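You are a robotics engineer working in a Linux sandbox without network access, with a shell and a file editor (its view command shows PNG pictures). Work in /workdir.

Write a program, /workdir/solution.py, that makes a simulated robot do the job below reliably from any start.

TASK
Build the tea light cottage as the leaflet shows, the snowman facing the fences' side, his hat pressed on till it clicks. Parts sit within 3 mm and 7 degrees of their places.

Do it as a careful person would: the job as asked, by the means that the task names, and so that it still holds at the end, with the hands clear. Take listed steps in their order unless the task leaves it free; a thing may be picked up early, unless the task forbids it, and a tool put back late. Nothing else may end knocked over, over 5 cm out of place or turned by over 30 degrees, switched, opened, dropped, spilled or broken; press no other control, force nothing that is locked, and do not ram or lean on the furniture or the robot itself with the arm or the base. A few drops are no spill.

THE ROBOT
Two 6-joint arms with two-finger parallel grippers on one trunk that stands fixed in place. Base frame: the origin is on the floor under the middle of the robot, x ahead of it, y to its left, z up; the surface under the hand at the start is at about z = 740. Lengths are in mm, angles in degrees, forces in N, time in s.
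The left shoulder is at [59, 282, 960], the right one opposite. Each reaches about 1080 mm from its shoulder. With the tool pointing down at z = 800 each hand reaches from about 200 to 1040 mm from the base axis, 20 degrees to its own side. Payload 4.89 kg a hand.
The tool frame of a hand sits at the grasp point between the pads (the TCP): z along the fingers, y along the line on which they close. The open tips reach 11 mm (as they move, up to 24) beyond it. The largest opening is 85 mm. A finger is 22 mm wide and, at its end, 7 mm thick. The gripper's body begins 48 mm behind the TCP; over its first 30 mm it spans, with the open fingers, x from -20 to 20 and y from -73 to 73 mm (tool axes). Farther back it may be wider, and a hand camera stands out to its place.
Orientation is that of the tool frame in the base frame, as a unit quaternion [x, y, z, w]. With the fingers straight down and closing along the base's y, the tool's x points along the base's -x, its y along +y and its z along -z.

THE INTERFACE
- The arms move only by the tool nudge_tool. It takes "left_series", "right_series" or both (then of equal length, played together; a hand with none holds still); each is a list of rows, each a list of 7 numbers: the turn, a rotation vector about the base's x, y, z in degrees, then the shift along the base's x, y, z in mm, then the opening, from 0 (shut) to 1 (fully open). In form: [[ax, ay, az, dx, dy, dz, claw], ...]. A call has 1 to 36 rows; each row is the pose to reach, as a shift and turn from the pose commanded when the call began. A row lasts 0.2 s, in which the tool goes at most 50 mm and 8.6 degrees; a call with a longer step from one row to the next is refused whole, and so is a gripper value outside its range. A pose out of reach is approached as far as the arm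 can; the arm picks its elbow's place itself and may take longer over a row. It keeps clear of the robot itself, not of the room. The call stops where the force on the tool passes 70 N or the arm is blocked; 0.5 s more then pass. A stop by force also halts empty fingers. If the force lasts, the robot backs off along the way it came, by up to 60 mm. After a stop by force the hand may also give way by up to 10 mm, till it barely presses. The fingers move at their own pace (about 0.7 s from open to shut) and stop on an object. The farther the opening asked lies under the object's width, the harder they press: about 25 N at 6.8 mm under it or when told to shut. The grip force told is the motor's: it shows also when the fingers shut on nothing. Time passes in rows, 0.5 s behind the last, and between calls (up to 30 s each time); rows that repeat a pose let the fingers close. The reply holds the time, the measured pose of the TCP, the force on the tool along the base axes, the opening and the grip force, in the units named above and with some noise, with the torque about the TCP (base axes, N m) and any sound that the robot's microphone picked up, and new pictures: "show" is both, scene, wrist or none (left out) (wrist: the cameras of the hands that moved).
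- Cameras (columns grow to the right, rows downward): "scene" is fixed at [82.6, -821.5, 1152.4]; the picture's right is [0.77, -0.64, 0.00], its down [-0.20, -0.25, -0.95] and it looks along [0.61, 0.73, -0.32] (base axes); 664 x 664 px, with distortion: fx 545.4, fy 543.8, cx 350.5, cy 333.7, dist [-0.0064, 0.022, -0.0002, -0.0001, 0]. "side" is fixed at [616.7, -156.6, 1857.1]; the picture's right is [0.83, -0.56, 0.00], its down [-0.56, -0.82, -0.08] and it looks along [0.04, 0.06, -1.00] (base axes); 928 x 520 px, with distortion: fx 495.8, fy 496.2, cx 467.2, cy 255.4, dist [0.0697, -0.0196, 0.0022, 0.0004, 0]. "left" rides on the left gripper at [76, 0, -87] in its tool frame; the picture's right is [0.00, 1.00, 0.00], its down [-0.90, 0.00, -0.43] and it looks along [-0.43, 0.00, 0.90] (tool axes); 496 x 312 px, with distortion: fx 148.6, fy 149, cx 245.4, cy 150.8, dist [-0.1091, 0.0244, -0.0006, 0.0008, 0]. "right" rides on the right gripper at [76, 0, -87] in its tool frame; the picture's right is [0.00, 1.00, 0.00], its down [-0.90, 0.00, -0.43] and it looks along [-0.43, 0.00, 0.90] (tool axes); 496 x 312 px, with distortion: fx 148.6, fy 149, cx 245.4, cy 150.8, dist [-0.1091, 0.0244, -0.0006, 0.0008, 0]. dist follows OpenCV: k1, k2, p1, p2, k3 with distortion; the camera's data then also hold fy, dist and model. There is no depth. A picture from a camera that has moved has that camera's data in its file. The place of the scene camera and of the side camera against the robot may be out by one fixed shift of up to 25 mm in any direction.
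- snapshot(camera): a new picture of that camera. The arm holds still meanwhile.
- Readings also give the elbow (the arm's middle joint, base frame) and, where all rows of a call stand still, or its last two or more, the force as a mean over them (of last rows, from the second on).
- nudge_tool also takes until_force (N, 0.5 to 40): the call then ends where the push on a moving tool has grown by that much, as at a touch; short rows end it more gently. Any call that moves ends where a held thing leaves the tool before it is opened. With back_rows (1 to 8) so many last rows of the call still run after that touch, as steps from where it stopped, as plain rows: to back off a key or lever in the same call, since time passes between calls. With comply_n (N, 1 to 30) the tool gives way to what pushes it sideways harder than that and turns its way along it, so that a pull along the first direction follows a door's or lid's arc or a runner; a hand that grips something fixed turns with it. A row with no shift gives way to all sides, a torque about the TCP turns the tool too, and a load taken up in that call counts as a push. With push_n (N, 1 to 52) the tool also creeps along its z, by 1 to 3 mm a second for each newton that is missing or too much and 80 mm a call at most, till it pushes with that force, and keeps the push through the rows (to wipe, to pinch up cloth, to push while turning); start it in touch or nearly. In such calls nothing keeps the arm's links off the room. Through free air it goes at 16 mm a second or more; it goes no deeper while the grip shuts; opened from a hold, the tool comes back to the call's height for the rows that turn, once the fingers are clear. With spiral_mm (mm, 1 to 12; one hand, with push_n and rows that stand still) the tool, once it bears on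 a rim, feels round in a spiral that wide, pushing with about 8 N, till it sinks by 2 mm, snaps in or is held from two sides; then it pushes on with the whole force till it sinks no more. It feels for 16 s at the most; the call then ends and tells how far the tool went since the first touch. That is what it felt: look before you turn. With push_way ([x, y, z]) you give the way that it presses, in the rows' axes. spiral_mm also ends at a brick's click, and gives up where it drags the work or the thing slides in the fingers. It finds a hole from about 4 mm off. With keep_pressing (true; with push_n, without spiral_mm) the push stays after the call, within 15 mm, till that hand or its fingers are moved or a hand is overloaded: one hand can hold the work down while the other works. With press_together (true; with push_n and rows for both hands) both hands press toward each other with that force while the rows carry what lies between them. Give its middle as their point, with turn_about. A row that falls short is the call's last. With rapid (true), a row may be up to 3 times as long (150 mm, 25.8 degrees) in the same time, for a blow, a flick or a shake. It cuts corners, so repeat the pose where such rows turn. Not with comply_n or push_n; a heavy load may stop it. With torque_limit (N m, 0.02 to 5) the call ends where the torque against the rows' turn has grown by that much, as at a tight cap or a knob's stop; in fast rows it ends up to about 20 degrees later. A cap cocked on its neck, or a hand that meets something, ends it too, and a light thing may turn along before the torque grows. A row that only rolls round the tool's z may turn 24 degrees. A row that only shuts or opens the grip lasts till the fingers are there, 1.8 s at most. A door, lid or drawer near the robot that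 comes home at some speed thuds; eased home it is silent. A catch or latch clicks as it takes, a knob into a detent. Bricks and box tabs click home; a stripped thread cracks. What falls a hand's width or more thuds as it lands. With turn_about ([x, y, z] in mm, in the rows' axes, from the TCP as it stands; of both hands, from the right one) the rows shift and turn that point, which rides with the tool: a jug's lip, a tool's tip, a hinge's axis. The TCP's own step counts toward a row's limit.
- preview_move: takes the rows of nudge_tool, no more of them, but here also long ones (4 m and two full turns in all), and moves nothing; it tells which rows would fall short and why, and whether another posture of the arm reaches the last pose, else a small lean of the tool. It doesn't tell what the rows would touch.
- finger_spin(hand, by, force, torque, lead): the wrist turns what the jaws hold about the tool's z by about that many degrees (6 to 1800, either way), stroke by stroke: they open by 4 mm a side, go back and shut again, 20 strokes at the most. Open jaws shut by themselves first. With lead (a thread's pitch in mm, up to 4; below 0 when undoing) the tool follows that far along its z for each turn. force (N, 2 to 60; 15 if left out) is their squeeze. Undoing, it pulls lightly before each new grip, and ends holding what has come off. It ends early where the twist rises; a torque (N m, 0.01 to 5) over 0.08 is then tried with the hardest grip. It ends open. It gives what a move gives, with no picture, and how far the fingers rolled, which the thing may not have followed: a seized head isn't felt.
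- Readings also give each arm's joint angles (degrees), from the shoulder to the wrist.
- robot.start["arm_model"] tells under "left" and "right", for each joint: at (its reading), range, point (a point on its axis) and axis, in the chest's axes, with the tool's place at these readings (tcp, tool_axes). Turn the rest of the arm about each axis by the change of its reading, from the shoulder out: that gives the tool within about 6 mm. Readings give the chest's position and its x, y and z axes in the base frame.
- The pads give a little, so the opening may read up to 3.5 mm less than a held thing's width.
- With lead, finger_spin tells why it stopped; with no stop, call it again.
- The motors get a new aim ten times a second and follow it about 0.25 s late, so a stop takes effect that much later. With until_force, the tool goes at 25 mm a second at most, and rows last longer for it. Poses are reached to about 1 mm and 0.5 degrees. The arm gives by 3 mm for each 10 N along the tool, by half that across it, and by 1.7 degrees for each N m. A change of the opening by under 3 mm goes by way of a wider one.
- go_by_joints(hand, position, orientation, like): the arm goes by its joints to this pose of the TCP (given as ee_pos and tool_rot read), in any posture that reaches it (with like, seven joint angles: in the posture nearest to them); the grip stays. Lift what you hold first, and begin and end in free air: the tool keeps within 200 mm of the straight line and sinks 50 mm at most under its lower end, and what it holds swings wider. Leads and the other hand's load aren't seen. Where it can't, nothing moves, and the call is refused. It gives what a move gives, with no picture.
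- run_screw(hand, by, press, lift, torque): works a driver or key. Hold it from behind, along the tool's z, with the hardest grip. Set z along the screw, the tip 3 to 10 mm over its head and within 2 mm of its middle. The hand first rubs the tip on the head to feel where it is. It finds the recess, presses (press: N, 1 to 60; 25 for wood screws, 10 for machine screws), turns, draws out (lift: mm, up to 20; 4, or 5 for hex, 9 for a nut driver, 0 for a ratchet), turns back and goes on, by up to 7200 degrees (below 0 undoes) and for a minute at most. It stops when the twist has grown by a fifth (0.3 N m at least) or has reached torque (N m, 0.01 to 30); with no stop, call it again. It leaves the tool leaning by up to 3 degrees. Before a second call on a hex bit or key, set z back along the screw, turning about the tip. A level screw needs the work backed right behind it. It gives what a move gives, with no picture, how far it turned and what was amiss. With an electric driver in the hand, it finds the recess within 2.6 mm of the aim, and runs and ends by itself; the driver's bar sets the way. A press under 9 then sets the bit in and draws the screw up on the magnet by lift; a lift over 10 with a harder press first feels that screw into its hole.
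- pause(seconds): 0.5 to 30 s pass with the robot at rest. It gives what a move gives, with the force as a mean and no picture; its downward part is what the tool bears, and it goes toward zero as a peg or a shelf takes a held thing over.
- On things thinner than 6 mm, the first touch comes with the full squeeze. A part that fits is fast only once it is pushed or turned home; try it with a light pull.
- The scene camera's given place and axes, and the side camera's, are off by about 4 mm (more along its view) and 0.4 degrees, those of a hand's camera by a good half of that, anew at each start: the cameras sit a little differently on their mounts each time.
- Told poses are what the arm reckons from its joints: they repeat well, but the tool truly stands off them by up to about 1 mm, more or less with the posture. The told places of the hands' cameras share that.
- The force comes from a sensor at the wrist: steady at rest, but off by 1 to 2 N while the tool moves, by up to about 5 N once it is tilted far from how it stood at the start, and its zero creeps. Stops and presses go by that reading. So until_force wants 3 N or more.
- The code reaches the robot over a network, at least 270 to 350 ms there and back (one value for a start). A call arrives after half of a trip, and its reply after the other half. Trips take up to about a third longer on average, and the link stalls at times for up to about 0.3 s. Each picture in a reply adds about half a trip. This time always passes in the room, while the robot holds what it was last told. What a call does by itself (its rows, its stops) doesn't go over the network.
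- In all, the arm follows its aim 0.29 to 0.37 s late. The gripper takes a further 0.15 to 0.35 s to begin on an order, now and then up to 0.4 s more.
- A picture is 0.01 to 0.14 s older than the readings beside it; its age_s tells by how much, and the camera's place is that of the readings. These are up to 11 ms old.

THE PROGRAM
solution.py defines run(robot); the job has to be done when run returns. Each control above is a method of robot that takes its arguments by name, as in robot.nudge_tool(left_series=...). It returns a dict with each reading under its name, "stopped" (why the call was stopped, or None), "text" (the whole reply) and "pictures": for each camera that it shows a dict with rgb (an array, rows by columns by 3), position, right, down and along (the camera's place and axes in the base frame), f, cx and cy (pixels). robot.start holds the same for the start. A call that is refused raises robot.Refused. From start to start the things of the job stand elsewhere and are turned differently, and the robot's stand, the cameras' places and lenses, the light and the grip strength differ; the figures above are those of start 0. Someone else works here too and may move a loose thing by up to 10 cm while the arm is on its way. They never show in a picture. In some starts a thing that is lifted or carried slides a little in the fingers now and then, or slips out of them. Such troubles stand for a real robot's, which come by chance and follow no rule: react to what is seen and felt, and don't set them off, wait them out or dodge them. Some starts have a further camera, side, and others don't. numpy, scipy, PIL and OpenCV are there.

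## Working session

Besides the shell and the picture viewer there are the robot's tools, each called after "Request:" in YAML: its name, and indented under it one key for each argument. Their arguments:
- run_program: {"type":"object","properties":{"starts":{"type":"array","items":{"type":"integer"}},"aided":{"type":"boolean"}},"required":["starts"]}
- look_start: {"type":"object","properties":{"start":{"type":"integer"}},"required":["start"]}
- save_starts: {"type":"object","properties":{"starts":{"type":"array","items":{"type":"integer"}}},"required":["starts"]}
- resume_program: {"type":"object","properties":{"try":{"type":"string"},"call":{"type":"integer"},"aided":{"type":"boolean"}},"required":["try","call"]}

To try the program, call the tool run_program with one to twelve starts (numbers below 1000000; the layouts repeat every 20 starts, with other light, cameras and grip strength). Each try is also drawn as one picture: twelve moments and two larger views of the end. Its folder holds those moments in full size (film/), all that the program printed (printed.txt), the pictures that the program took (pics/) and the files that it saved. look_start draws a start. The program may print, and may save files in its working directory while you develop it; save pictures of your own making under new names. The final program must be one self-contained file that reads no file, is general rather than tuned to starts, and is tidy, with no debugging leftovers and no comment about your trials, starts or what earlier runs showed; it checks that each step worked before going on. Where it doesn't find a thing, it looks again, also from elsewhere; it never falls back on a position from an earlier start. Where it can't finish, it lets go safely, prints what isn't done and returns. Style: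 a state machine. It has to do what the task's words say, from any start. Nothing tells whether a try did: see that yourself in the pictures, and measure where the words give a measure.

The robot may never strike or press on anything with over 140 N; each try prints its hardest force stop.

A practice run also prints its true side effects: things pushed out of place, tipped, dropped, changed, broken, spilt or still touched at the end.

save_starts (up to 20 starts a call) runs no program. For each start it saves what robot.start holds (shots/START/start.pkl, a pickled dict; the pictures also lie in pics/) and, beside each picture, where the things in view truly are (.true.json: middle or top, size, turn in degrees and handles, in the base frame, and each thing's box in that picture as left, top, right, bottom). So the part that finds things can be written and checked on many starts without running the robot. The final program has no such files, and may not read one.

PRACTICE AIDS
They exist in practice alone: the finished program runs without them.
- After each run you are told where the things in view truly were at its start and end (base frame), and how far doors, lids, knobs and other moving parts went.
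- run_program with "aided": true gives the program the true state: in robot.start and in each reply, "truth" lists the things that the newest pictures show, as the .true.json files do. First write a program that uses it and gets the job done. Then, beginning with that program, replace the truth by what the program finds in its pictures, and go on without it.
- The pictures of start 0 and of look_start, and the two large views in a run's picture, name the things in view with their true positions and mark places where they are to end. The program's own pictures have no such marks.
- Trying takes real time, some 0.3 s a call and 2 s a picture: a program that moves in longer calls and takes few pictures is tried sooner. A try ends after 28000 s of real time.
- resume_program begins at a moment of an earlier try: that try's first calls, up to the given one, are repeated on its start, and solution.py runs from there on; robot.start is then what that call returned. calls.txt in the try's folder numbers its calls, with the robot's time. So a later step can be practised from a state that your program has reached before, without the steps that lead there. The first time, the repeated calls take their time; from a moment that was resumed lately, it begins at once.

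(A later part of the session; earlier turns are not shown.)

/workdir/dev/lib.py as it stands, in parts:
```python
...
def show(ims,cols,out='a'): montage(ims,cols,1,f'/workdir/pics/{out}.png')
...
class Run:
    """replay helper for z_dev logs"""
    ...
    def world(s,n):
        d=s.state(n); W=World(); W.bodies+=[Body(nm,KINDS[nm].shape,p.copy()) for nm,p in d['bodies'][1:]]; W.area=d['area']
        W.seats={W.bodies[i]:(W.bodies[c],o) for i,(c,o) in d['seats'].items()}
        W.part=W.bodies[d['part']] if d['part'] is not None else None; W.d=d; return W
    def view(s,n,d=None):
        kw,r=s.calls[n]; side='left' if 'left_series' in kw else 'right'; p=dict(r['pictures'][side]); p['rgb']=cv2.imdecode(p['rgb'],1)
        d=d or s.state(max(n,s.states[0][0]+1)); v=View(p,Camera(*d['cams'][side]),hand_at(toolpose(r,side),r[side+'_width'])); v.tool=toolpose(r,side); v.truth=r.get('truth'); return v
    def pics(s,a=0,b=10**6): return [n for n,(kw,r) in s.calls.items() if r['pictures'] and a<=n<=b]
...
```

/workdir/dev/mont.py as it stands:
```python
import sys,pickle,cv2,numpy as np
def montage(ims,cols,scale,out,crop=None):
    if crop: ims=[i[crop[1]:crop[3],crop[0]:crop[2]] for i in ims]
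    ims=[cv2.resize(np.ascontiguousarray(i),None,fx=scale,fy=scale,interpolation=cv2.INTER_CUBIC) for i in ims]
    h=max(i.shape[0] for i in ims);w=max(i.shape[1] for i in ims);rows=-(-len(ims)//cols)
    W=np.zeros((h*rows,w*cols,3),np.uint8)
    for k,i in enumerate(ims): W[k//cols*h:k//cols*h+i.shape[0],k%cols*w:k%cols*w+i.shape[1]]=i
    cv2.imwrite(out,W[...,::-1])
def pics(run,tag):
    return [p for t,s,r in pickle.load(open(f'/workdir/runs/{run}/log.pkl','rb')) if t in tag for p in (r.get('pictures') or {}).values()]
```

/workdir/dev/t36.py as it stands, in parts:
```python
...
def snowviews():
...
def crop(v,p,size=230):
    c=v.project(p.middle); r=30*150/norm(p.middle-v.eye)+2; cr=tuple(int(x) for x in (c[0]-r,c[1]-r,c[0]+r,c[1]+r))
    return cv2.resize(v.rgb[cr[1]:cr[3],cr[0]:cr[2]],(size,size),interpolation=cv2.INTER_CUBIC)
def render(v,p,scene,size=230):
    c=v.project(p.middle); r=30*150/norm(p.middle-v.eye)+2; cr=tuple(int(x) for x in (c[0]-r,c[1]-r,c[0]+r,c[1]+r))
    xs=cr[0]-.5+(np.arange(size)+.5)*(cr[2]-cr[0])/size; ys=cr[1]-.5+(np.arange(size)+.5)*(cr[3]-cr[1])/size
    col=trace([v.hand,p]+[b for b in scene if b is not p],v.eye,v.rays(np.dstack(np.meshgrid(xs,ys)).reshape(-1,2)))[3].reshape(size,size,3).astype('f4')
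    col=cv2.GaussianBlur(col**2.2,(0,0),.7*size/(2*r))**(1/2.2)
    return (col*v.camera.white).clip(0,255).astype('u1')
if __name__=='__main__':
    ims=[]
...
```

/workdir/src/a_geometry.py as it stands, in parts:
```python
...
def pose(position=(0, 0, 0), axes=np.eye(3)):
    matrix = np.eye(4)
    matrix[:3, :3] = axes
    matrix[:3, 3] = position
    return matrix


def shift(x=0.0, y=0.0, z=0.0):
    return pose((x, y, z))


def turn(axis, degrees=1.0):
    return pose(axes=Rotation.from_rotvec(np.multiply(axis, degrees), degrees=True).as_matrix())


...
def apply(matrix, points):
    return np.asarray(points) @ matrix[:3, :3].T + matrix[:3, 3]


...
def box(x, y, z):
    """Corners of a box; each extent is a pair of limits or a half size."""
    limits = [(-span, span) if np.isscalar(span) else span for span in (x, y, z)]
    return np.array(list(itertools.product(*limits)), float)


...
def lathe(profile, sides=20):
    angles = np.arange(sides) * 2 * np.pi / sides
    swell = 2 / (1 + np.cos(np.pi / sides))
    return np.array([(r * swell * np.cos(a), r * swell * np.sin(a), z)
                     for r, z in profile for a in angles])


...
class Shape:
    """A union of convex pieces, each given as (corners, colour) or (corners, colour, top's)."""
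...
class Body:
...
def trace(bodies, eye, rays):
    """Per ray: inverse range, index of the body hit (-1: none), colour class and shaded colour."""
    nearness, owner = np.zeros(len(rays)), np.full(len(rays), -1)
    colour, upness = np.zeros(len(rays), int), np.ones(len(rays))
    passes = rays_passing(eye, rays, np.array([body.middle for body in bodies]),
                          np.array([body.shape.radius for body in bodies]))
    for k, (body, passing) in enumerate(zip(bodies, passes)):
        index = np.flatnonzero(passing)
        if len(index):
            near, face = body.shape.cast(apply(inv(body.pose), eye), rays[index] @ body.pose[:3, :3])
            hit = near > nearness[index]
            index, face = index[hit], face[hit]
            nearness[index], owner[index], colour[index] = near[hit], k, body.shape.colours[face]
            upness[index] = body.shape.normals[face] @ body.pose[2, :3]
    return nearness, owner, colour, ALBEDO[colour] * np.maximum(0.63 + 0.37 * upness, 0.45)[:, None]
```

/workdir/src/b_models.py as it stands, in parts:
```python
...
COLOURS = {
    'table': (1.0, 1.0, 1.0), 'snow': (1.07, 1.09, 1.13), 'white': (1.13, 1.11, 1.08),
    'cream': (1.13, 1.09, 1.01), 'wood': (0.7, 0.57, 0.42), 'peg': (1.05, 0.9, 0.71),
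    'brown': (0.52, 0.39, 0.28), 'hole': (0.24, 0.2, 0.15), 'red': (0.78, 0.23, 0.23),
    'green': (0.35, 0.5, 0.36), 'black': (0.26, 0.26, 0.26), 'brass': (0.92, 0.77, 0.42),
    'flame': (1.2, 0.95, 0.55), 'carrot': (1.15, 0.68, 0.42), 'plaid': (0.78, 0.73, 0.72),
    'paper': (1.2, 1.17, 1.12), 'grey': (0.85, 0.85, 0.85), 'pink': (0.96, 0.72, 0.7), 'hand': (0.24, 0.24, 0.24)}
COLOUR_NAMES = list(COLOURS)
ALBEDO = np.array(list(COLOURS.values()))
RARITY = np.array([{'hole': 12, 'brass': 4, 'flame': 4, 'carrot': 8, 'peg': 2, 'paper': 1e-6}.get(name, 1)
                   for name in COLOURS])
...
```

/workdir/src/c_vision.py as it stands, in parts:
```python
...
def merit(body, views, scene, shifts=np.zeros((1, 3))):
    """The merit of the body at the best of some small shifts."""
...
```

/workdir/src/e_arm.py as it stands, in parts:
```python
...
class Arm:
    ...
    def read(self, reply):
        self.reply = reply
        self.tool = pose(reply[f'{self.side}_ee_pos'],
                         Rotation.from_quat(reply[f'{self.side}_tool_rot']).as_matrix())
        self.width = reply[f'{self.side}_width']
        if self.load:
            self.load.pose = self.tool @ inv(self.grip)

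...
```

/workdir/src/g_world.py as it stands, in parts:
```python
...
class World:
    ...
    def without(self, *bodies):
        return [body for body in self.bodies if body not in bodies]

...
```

View /workdir/pics/a.png

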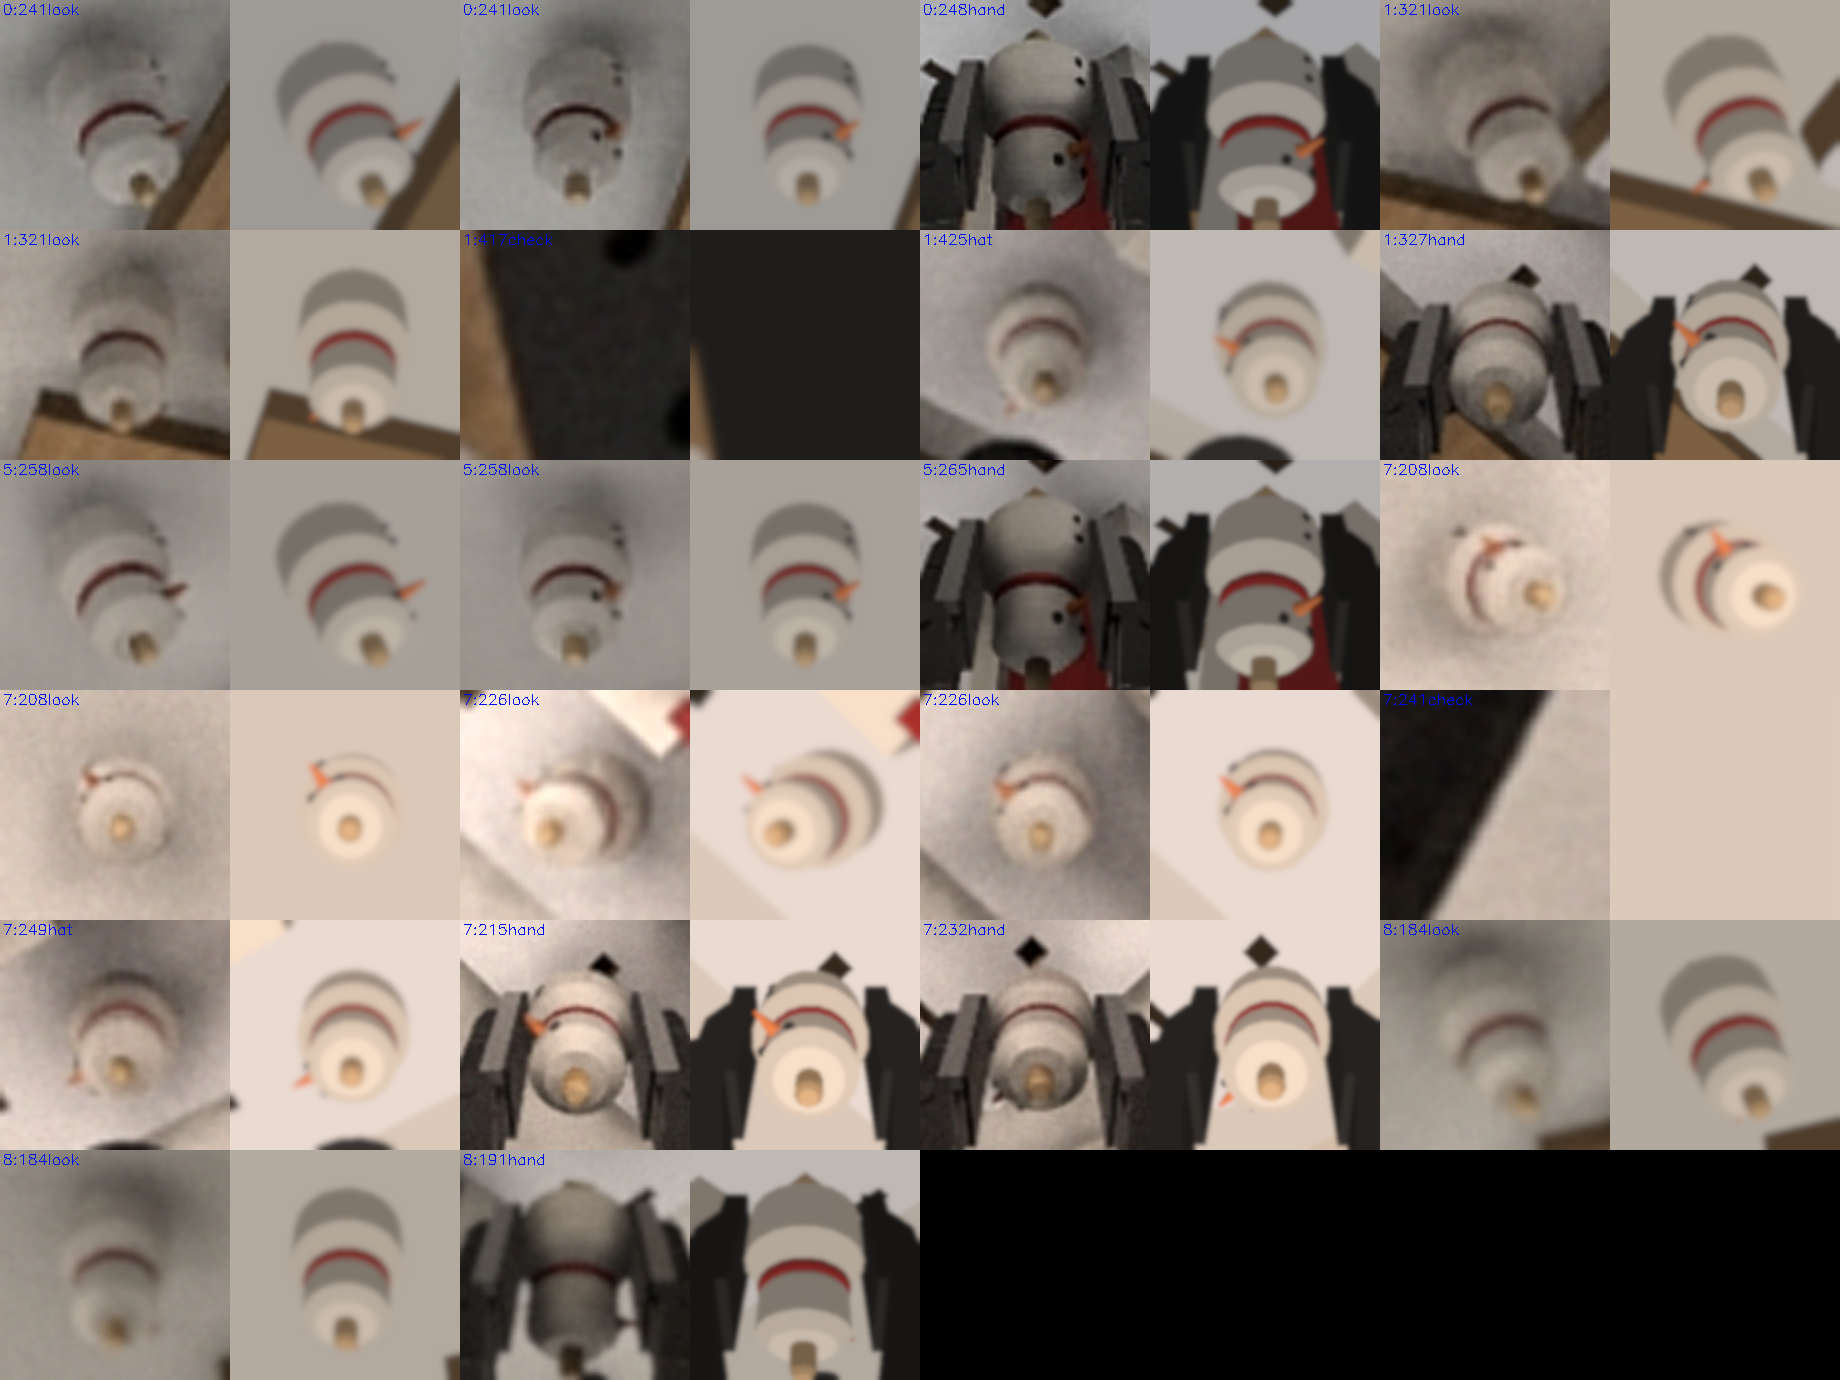

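```bash
cd /workdir; python3 - <<'E'
import re
s=open('src/a_geometry.py').read()
s=s.replace("""    return nearness, owner, colour, ALBEDO[colour] * np.maximum(0.63 + 0.37 * upness, 0.45)[:, None]""",
"""    shade = np.maximum(1 - RELIEF[colour] * (1 - upness), 0.45)
    return nearness, owner, colour, ALBEDO[colour] * shade[:, None]""")
open('src/a_geometry.py','w').write(s)
s=open('src/b_models.py').read()
s=s.replace("""    'paper': (1.2, 1.17, 1.12), 'grey': (0.85, 0.85, 0.85), 'pink': (0.96, 0.72, 0.7), 'hand': (0.24, 0.24, 0.24)}""",
"""    'paper': (1.2, 1.17, 1.12), 'grey': (0.85, 0.85, 0.85), 'pink': (0.96, 0.72, 0.7),
    'hand': (0.24, 0.24, 0.24), 'snowball': (1.05, 1.03, 1.0), 'scarf': (0.6, 0.2, 0.2)}""")
s=s.replace("""RARITY = np""","""RELIEF = np.array([0.15 if name == 'snowball' else 0.37 for name in COLOURS])  # how much darker a side is
RARITY = np""")
open('src/b_models.py','w').write(s)
E
cd dev; export OMP_NUM_THREADS=1 OPENBLAS_NUM_THREADS=1; cat > t37.py <<'E'
from t36 import *
import lib
P=dict(br=16,bz0=15,bz1=31,nr=10.5,nz=37,sr=11.8,s0=37.5,s1=39.8,hr=11.5,h0=42,h1=51.5,tr=8,top=54,pr=3,pt=60.5,nl=17,nb=2,nh=46,ea=22,er=11.3,ez=49.5,es=1.5,b1=26,b2=19,bs=1.4,bo=15.8,
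   relief=.15,alb=1.0,scarf=.6,carrot=1.0)
STEP={k:.5 for k in P}; STEP.update(ea=2,es=.15,bs=.15,nb=.25,pr=.2,relief=.05,alb=.04,scarf=.08,carrot=.08,er=.3,bo=.3,sr=.3,s0=.3,s1=.3)
def build(P):
    g=type('g',(),P); coal=lambda s:lathe([(.55*s,-.9*s),(s,0),(.55*s,.9*s)],6); a=np.radians(g.ea)
    nose=apply(turn(X,90),lathe([(g.nb,10.5),(0.4,g.nl)],8))+(0,0,g.nh)
    I=COLOUR_NAMES.index; RELIEF[I('snowball')]=g.relief; ALBEDO[I('snowball')]=np.array((1.05,1.03,1.0))*g.alb; ALBEDO[I('scarf')]=np.array((1,.32,.32))*g.scarf; ALBEDO[I('carrot')]=np.array((1.15,.68,.42))*g.carrot
    return Shape([(box(5,5,(0,10)),'peg'),(lathe([(11,10),(g.br,g.bz0),(g.br,g.bz1),(g.nr,g.nz)]),'snowball'),(lathe([(g.sr,g.s0),(g.sr,g.s1)]),'scarf'),
       (lathe([(g.nr,g.nz),(g.hr,g.h0),(g.hr,g.h1),(g.tr,g.top)]),'snowball'),(lathe([(g.pr,g.top-1),(g.pr,g.pt-1),(g.pr-1,g.pt)],10),'peg'),(nose,'carrot')]
       +[(coal(g.es)+(sx*g.er*np.sin(a),-g.er*np.cos(a),g.ez),'black') for sx in(-1,1)]+[(coal(g.bs)+(0,-g.bo,z),'black') for z in(g.b1,g.b2)])
if __name__=='__main__':
    D=[(n,W,p,V) for n,W,p,V in snowviews() if 'look' in n or n=='7:249hat' or n in('0:248hand','5:265hand','7:215hand')]
    def score(S,d,pose_=None):
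        n,W,p,V=d; return merit(Body('snowman',S,p.pose if pose_ is None else pose_),V,W.without(p)).gain*(.5 if 'hand' in n else 1)
    def poses(S,scale):
        for d in D:
            p=d[2]; best=score(S,d)
            for rep in range(2):
              for mv in [shift(x=.4*scale),shift(y=.4*scale),shift(z=.3*scale),turn(Z,4*scale)]:
                for m in (mv,inv(mv)):
                    while (s:=score(S,d,p.pose@m)-(3*(abs((p.pose@m)[2,3]-d[1].z0)**2) ))>best-3*abs(p.pose[2,3]-d[1].z0)**2: p.pose=p.pose@m; best=score(S,d)
    S=build(P)
    for d in D:
        d[1].z0=d[2].pose[2,3] if 'hand' in d[0] else min((740,746,750,756),key=lambda z:abs(z-d[2].pose[2,3]))+.2
        if 'look' in d[0]: d[2].pose=max((d[2].pose@turn(Z,a) for a in range(0,360,12)),key=lambda q:score(S,d,q))
    for it in range(4):
        poses(S,1 if it<2 else .5); best=sum(score(S,d) for d in D)
        for k in P:
            for sg in (1,-1):
                for _ in range(3):
                    Q=dict(P); Q[k]+=sg*STEP[k]*(1 if it<2 else .5); s=sum(score(T,d) for T in [build(Q)] for d in D)
                    if s>best+.15: P=Q; best=s
                    else: break
        S=build(P); print(it,round(best),{k:round(v,2) for k,v in P.items()},flush=True)
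    ims=[]
    for name,W,p,V in D:
        p.shape=S; m=merit(p,V,W.bodies); print(name,round(m.share,2),round(m.gain),p.pose[:3,3])
        for v in V: im=crop(v,p); cv2.putText(im,name,(2,14),0,.5,(0,0,255),1); ims+= [im,render(v,p,W.bodies)]
    show(ims,8)
E
time python3 t37.py
```

```text
0 747 {'br': 17.5, 'bz0': 15, 'bz1': 32.0, 'nr': 9.0, 'nz': 38.0, 'sr': 12.1, 's0': 37.2, 's1': 40.1, 'hr': 11.5, 'h0': 41.5, 'h1': 50.5, 'tr': 7.5, 'top': 54, 'pr': 3, 'pt': 61.0, 'nl': 17, 'nb': 2, 'nh': 46, 'ea': 20, 'er': 11.6, 'ez': 49.5, 'es': 1.5, 'b1': 26, 'b2': 19, 'bs': 1.4, 'bo': 15.8, 'relief': 0.2, 'alb': 0.92, 'scarf': 0.52, 'carrot': 0.76}
1 756 {'br': 19.0, 'bz0': 13.5, 'bz1': 32.0, 'nr': 9.0, 'nz': 39.0, 'sr': 12.1, 's0': 37.2, 's1': 40.1, 'hr': 11.5, 'h0': 41.5, 'h1': 50.5, 'tr': 7.5, 'top': 54, 'pr': 3, 'pt': 61.0, 'nl': 17.5, 'nb': 2.25, 'nh': 46, 'ea': 20, 'er': 11.6, 'ez': 49.5, 'es': 1.5, 'b1': 26, 'b2': 19, 'bs': 1.4, 'bo': 15.8, 'relief': 0.15, 'alb': 0.88, 'scarf': 0.52, 'carrot': 0.68}
2 757 {'br': 19.0, 'bz0': 13.5, 'bz1': 32.0, 'nr': 9.25, 'nz': 39.0, 'sr': 12.1, 's0': 37.2, 's1': 40.1, 'hr': 11.5, 'h0': 41.5, 'h1': 50.5, 'tr': 7.75, 'top': 54, 'pr': 3, 'pt': 61.0, 'nl': 17.5, 'nb': 2.25, 'nh': 46, 'ea': 20, 'er': 11.6, 'ez': 49.5, 'es': 1.5, 'b1': 26, 'b2': 19, 'bs': 1.4, 'bo': 15.8, 'relief': 0.15, 'alb': 0.88, 'scarf': 0.52, 'carrot': 0.68}
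3 757 {'br': 19.0, 'bz0': 13.5, 'bz1': 32.0, 'nr': 9.25, 'nz': 39.0, 'sr': 12.1, 's0': 37.2, 's1': 40.1, 'hr': 11.5, 'h0': 41.5, 'h1': 50.5, 'tr': 7.75, 'top': 54, 'pr': 3, 'pt': 61.25, 'nl': 17.5, 'nb': 2.38, 'nh': 46, 'ea': 20, 'er': 11.6, 'ez': 49.5, 'es': 1.5, 'b1': 26, 'b2': 19, 'bs': 1.4, 'bo': 15.8, 'relief': 0.15, 'alb': 0.88, 'scarf': 0.52, 'carrot': 0.68}
0:241look 0.61 33 [ 524.44 -273.28  740.14]
0:248hand 0.89 519 [710.54 -30.77 794.86]
1:321look 0.54 33 [586.06 -48.31 740.38]
5:258look 0.67 32 [ 370.5  -147.07  740.19]
5:265hand 0.88 558 [578.47  34.18 795.75]
7:208look 0.4 9 [ 378.4  -160.32  740.22]
7:226look 0.69 48 [687.45 -34.08 750.27]
7:249hat 0.61 27 [687.75 -33.54 750.14]
7:215hand 0.44 41 [698.98 -33.83 794.8 ]
8:184look 0.48 17 [ 437.37 -440.4   740.14]
real	1m44.039s
user	1m43.322s
sys	0m0.221s
```

View /workdir/pics/a.png

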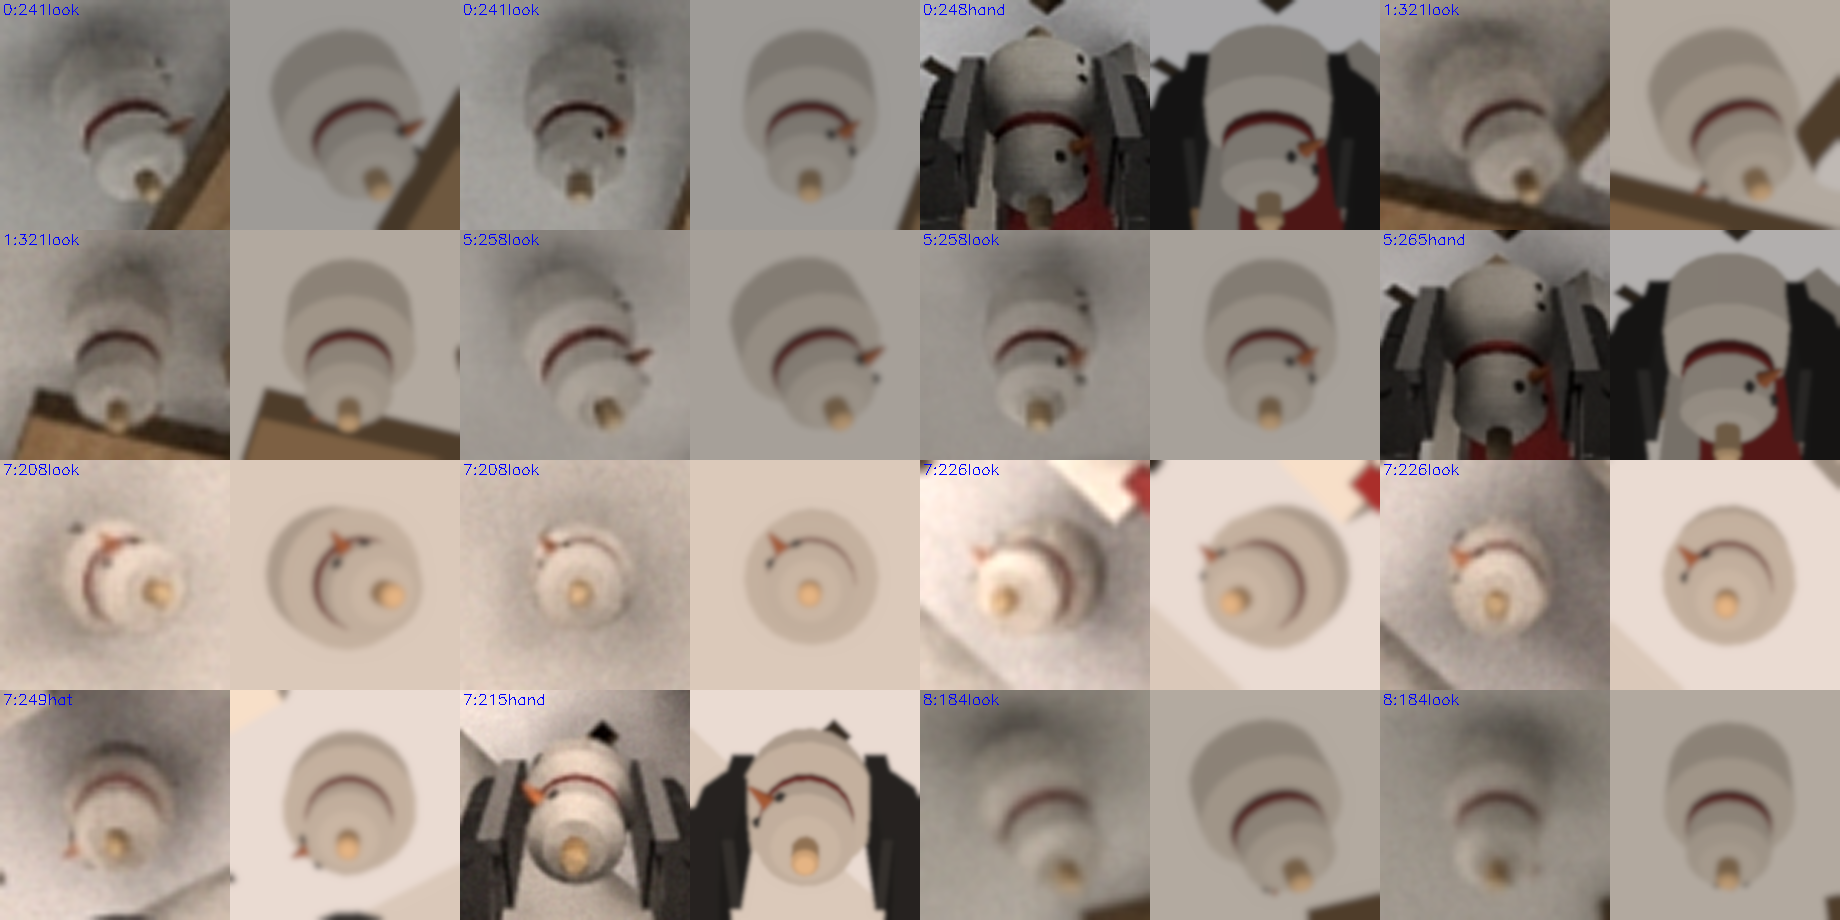

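```bash
cd /workdir/dev; export OMP_NUM_THREADS=1 OPENBLAS_NUM_THREADS=1; cat > t38.py <<'E'
from t36 import *
P=dict(r=19,h0=15,h1=16,r1=18,f0=2,f1=3.5,z1=22,f2=3.1,z2=26,top=34,alb=1.0,fl=1.0,fb=1.0)
STEP={k:.5 for k in P}; STEP.update(r=.2,alb=.04,fl=.06,fb=.08,f0=.3,f1=.3,f2=.3,z1=1,z2=1,top=1)
def build(P):
    g=type('g',(),P); I=COLOUR_NAMES.index; ALBEDO[I('cream')]=np.array((1.13,1.09,1.01))*g.alb; ALBEDO[I('flame')]=np.array((1.2,.95,.55*g.fb))*g.fl
    return Shape([(lathe([(g.r,0),(g.r,g.h0),(g.r1,g.h1)],24),'cream'),(lathe([(g.f0,g.h1),(g.f1,g.z1),(g.f2,g.z2),(.5,g.top)],8),'flame')])
D=[]
for s in (0,1,2,4,5,6,7,8):
    R=Run(f'010_start{s}'); n=[n for n,k,d in R.states if k=='look'][0]; W=R.world(n+1); V=[R.view(m) for m in R.pics(22,n)]; p=W.part
    t=[t for t in V[-1].truth if 'light' in t['name']][0]; p.pose=pose(p.pose[:3,3]); p.pose[2,3]=(756 if t['centre'][2]>765 else 740)+.2; D.append((s,W,p,V))
print(t)
def score(S,d,q=None): n,W,p,V=d; return merit(Body('tea light',S,p.pose if q is None else q),V,W.without(p)).share
S=build(P)
for it in range(3):
    for d in D:
        p=d[2]; best=score(S,d)
        for mv in [shift(x=.3),shift(y=.3)]*2:
            for m in (mv,inv(mv)):
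                while (s:=score(S,d,p.pose@m))>best: p.pose=p.pose@m; best=s
    best=sum(score(S,d) for d in D); print(best)
    for k in P:
        for sg in (1,-1):
            for _ in range(3):
                Q=dict(P); Q[k]+=sg*STEP[k]; s=sum(score(T,d) for T in [build(Q)] for d in D)
                if s>best+.004: P=Q; best=s
                else: break
    S=build(P); print(it,round(best,2),{k:round(v,2) for k,v in P.items()},flush=True)
ims=[]
for name,W,p,V in D:
    p.shape=S; print(name,round(merit(p,V,W.bodies).share,2),end='; ')
    ims+=[crop(V[0],p),render(V[0],p,W.bodies)]
show(ims,8)
E
time python3 t38.py
```

```text
{'name': 'battery tea light', 'centre': [532.0, -452.0, 757.0], 'size': [38.0, 38.0, 34.0], 'yaw': -161.0, 'tilt': 0, 'foot_top_z': [740.0, 774.0]}
5.201762065242866
0 5.46 {'r': 19.2, 'h0': 15, 'h1': 14.5, 'r1': 18, 'f0': 2.6, 'f1': 4.4, 'z1': 23, 'f2': 3.1, 'z2': 26, 'top': 34, 'alb': 1.04, 'fl': 1.12, 'fb': 1.0}
5.4784897042985445
1 5.48 {'r': 19.2, 'h0': 15, 'h1': 14.5, 'r1': 18, 'f0': 2.6, 'f1': 4.4, 'z1': 23, 'f2': 3.1, 'z2': 26, 'top': 34, 'alb': 1.04, 'fl': 1.12, 'fb': 1.0}
5.4784897042985445
2 5.48 {'r': 19.2, 'h0': 15, 'h1': 14.5, 'r1': 18, 'f0': 2.6, 'f1': 4.4, 'z1': 23, 'f2': 3.1, 'z2': 26, 'top': 34, 'alb': 1.04, 'fl': 1.12, 'fb': 1.0}
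0 0.51; 1 0.9; 2 0.9; 4 0.62; 5 0.69; 6 0.61; 7 0.65; 8 0.61; 
real	0m22.145s
user	0m21.715s
sys	0m0.293s
```

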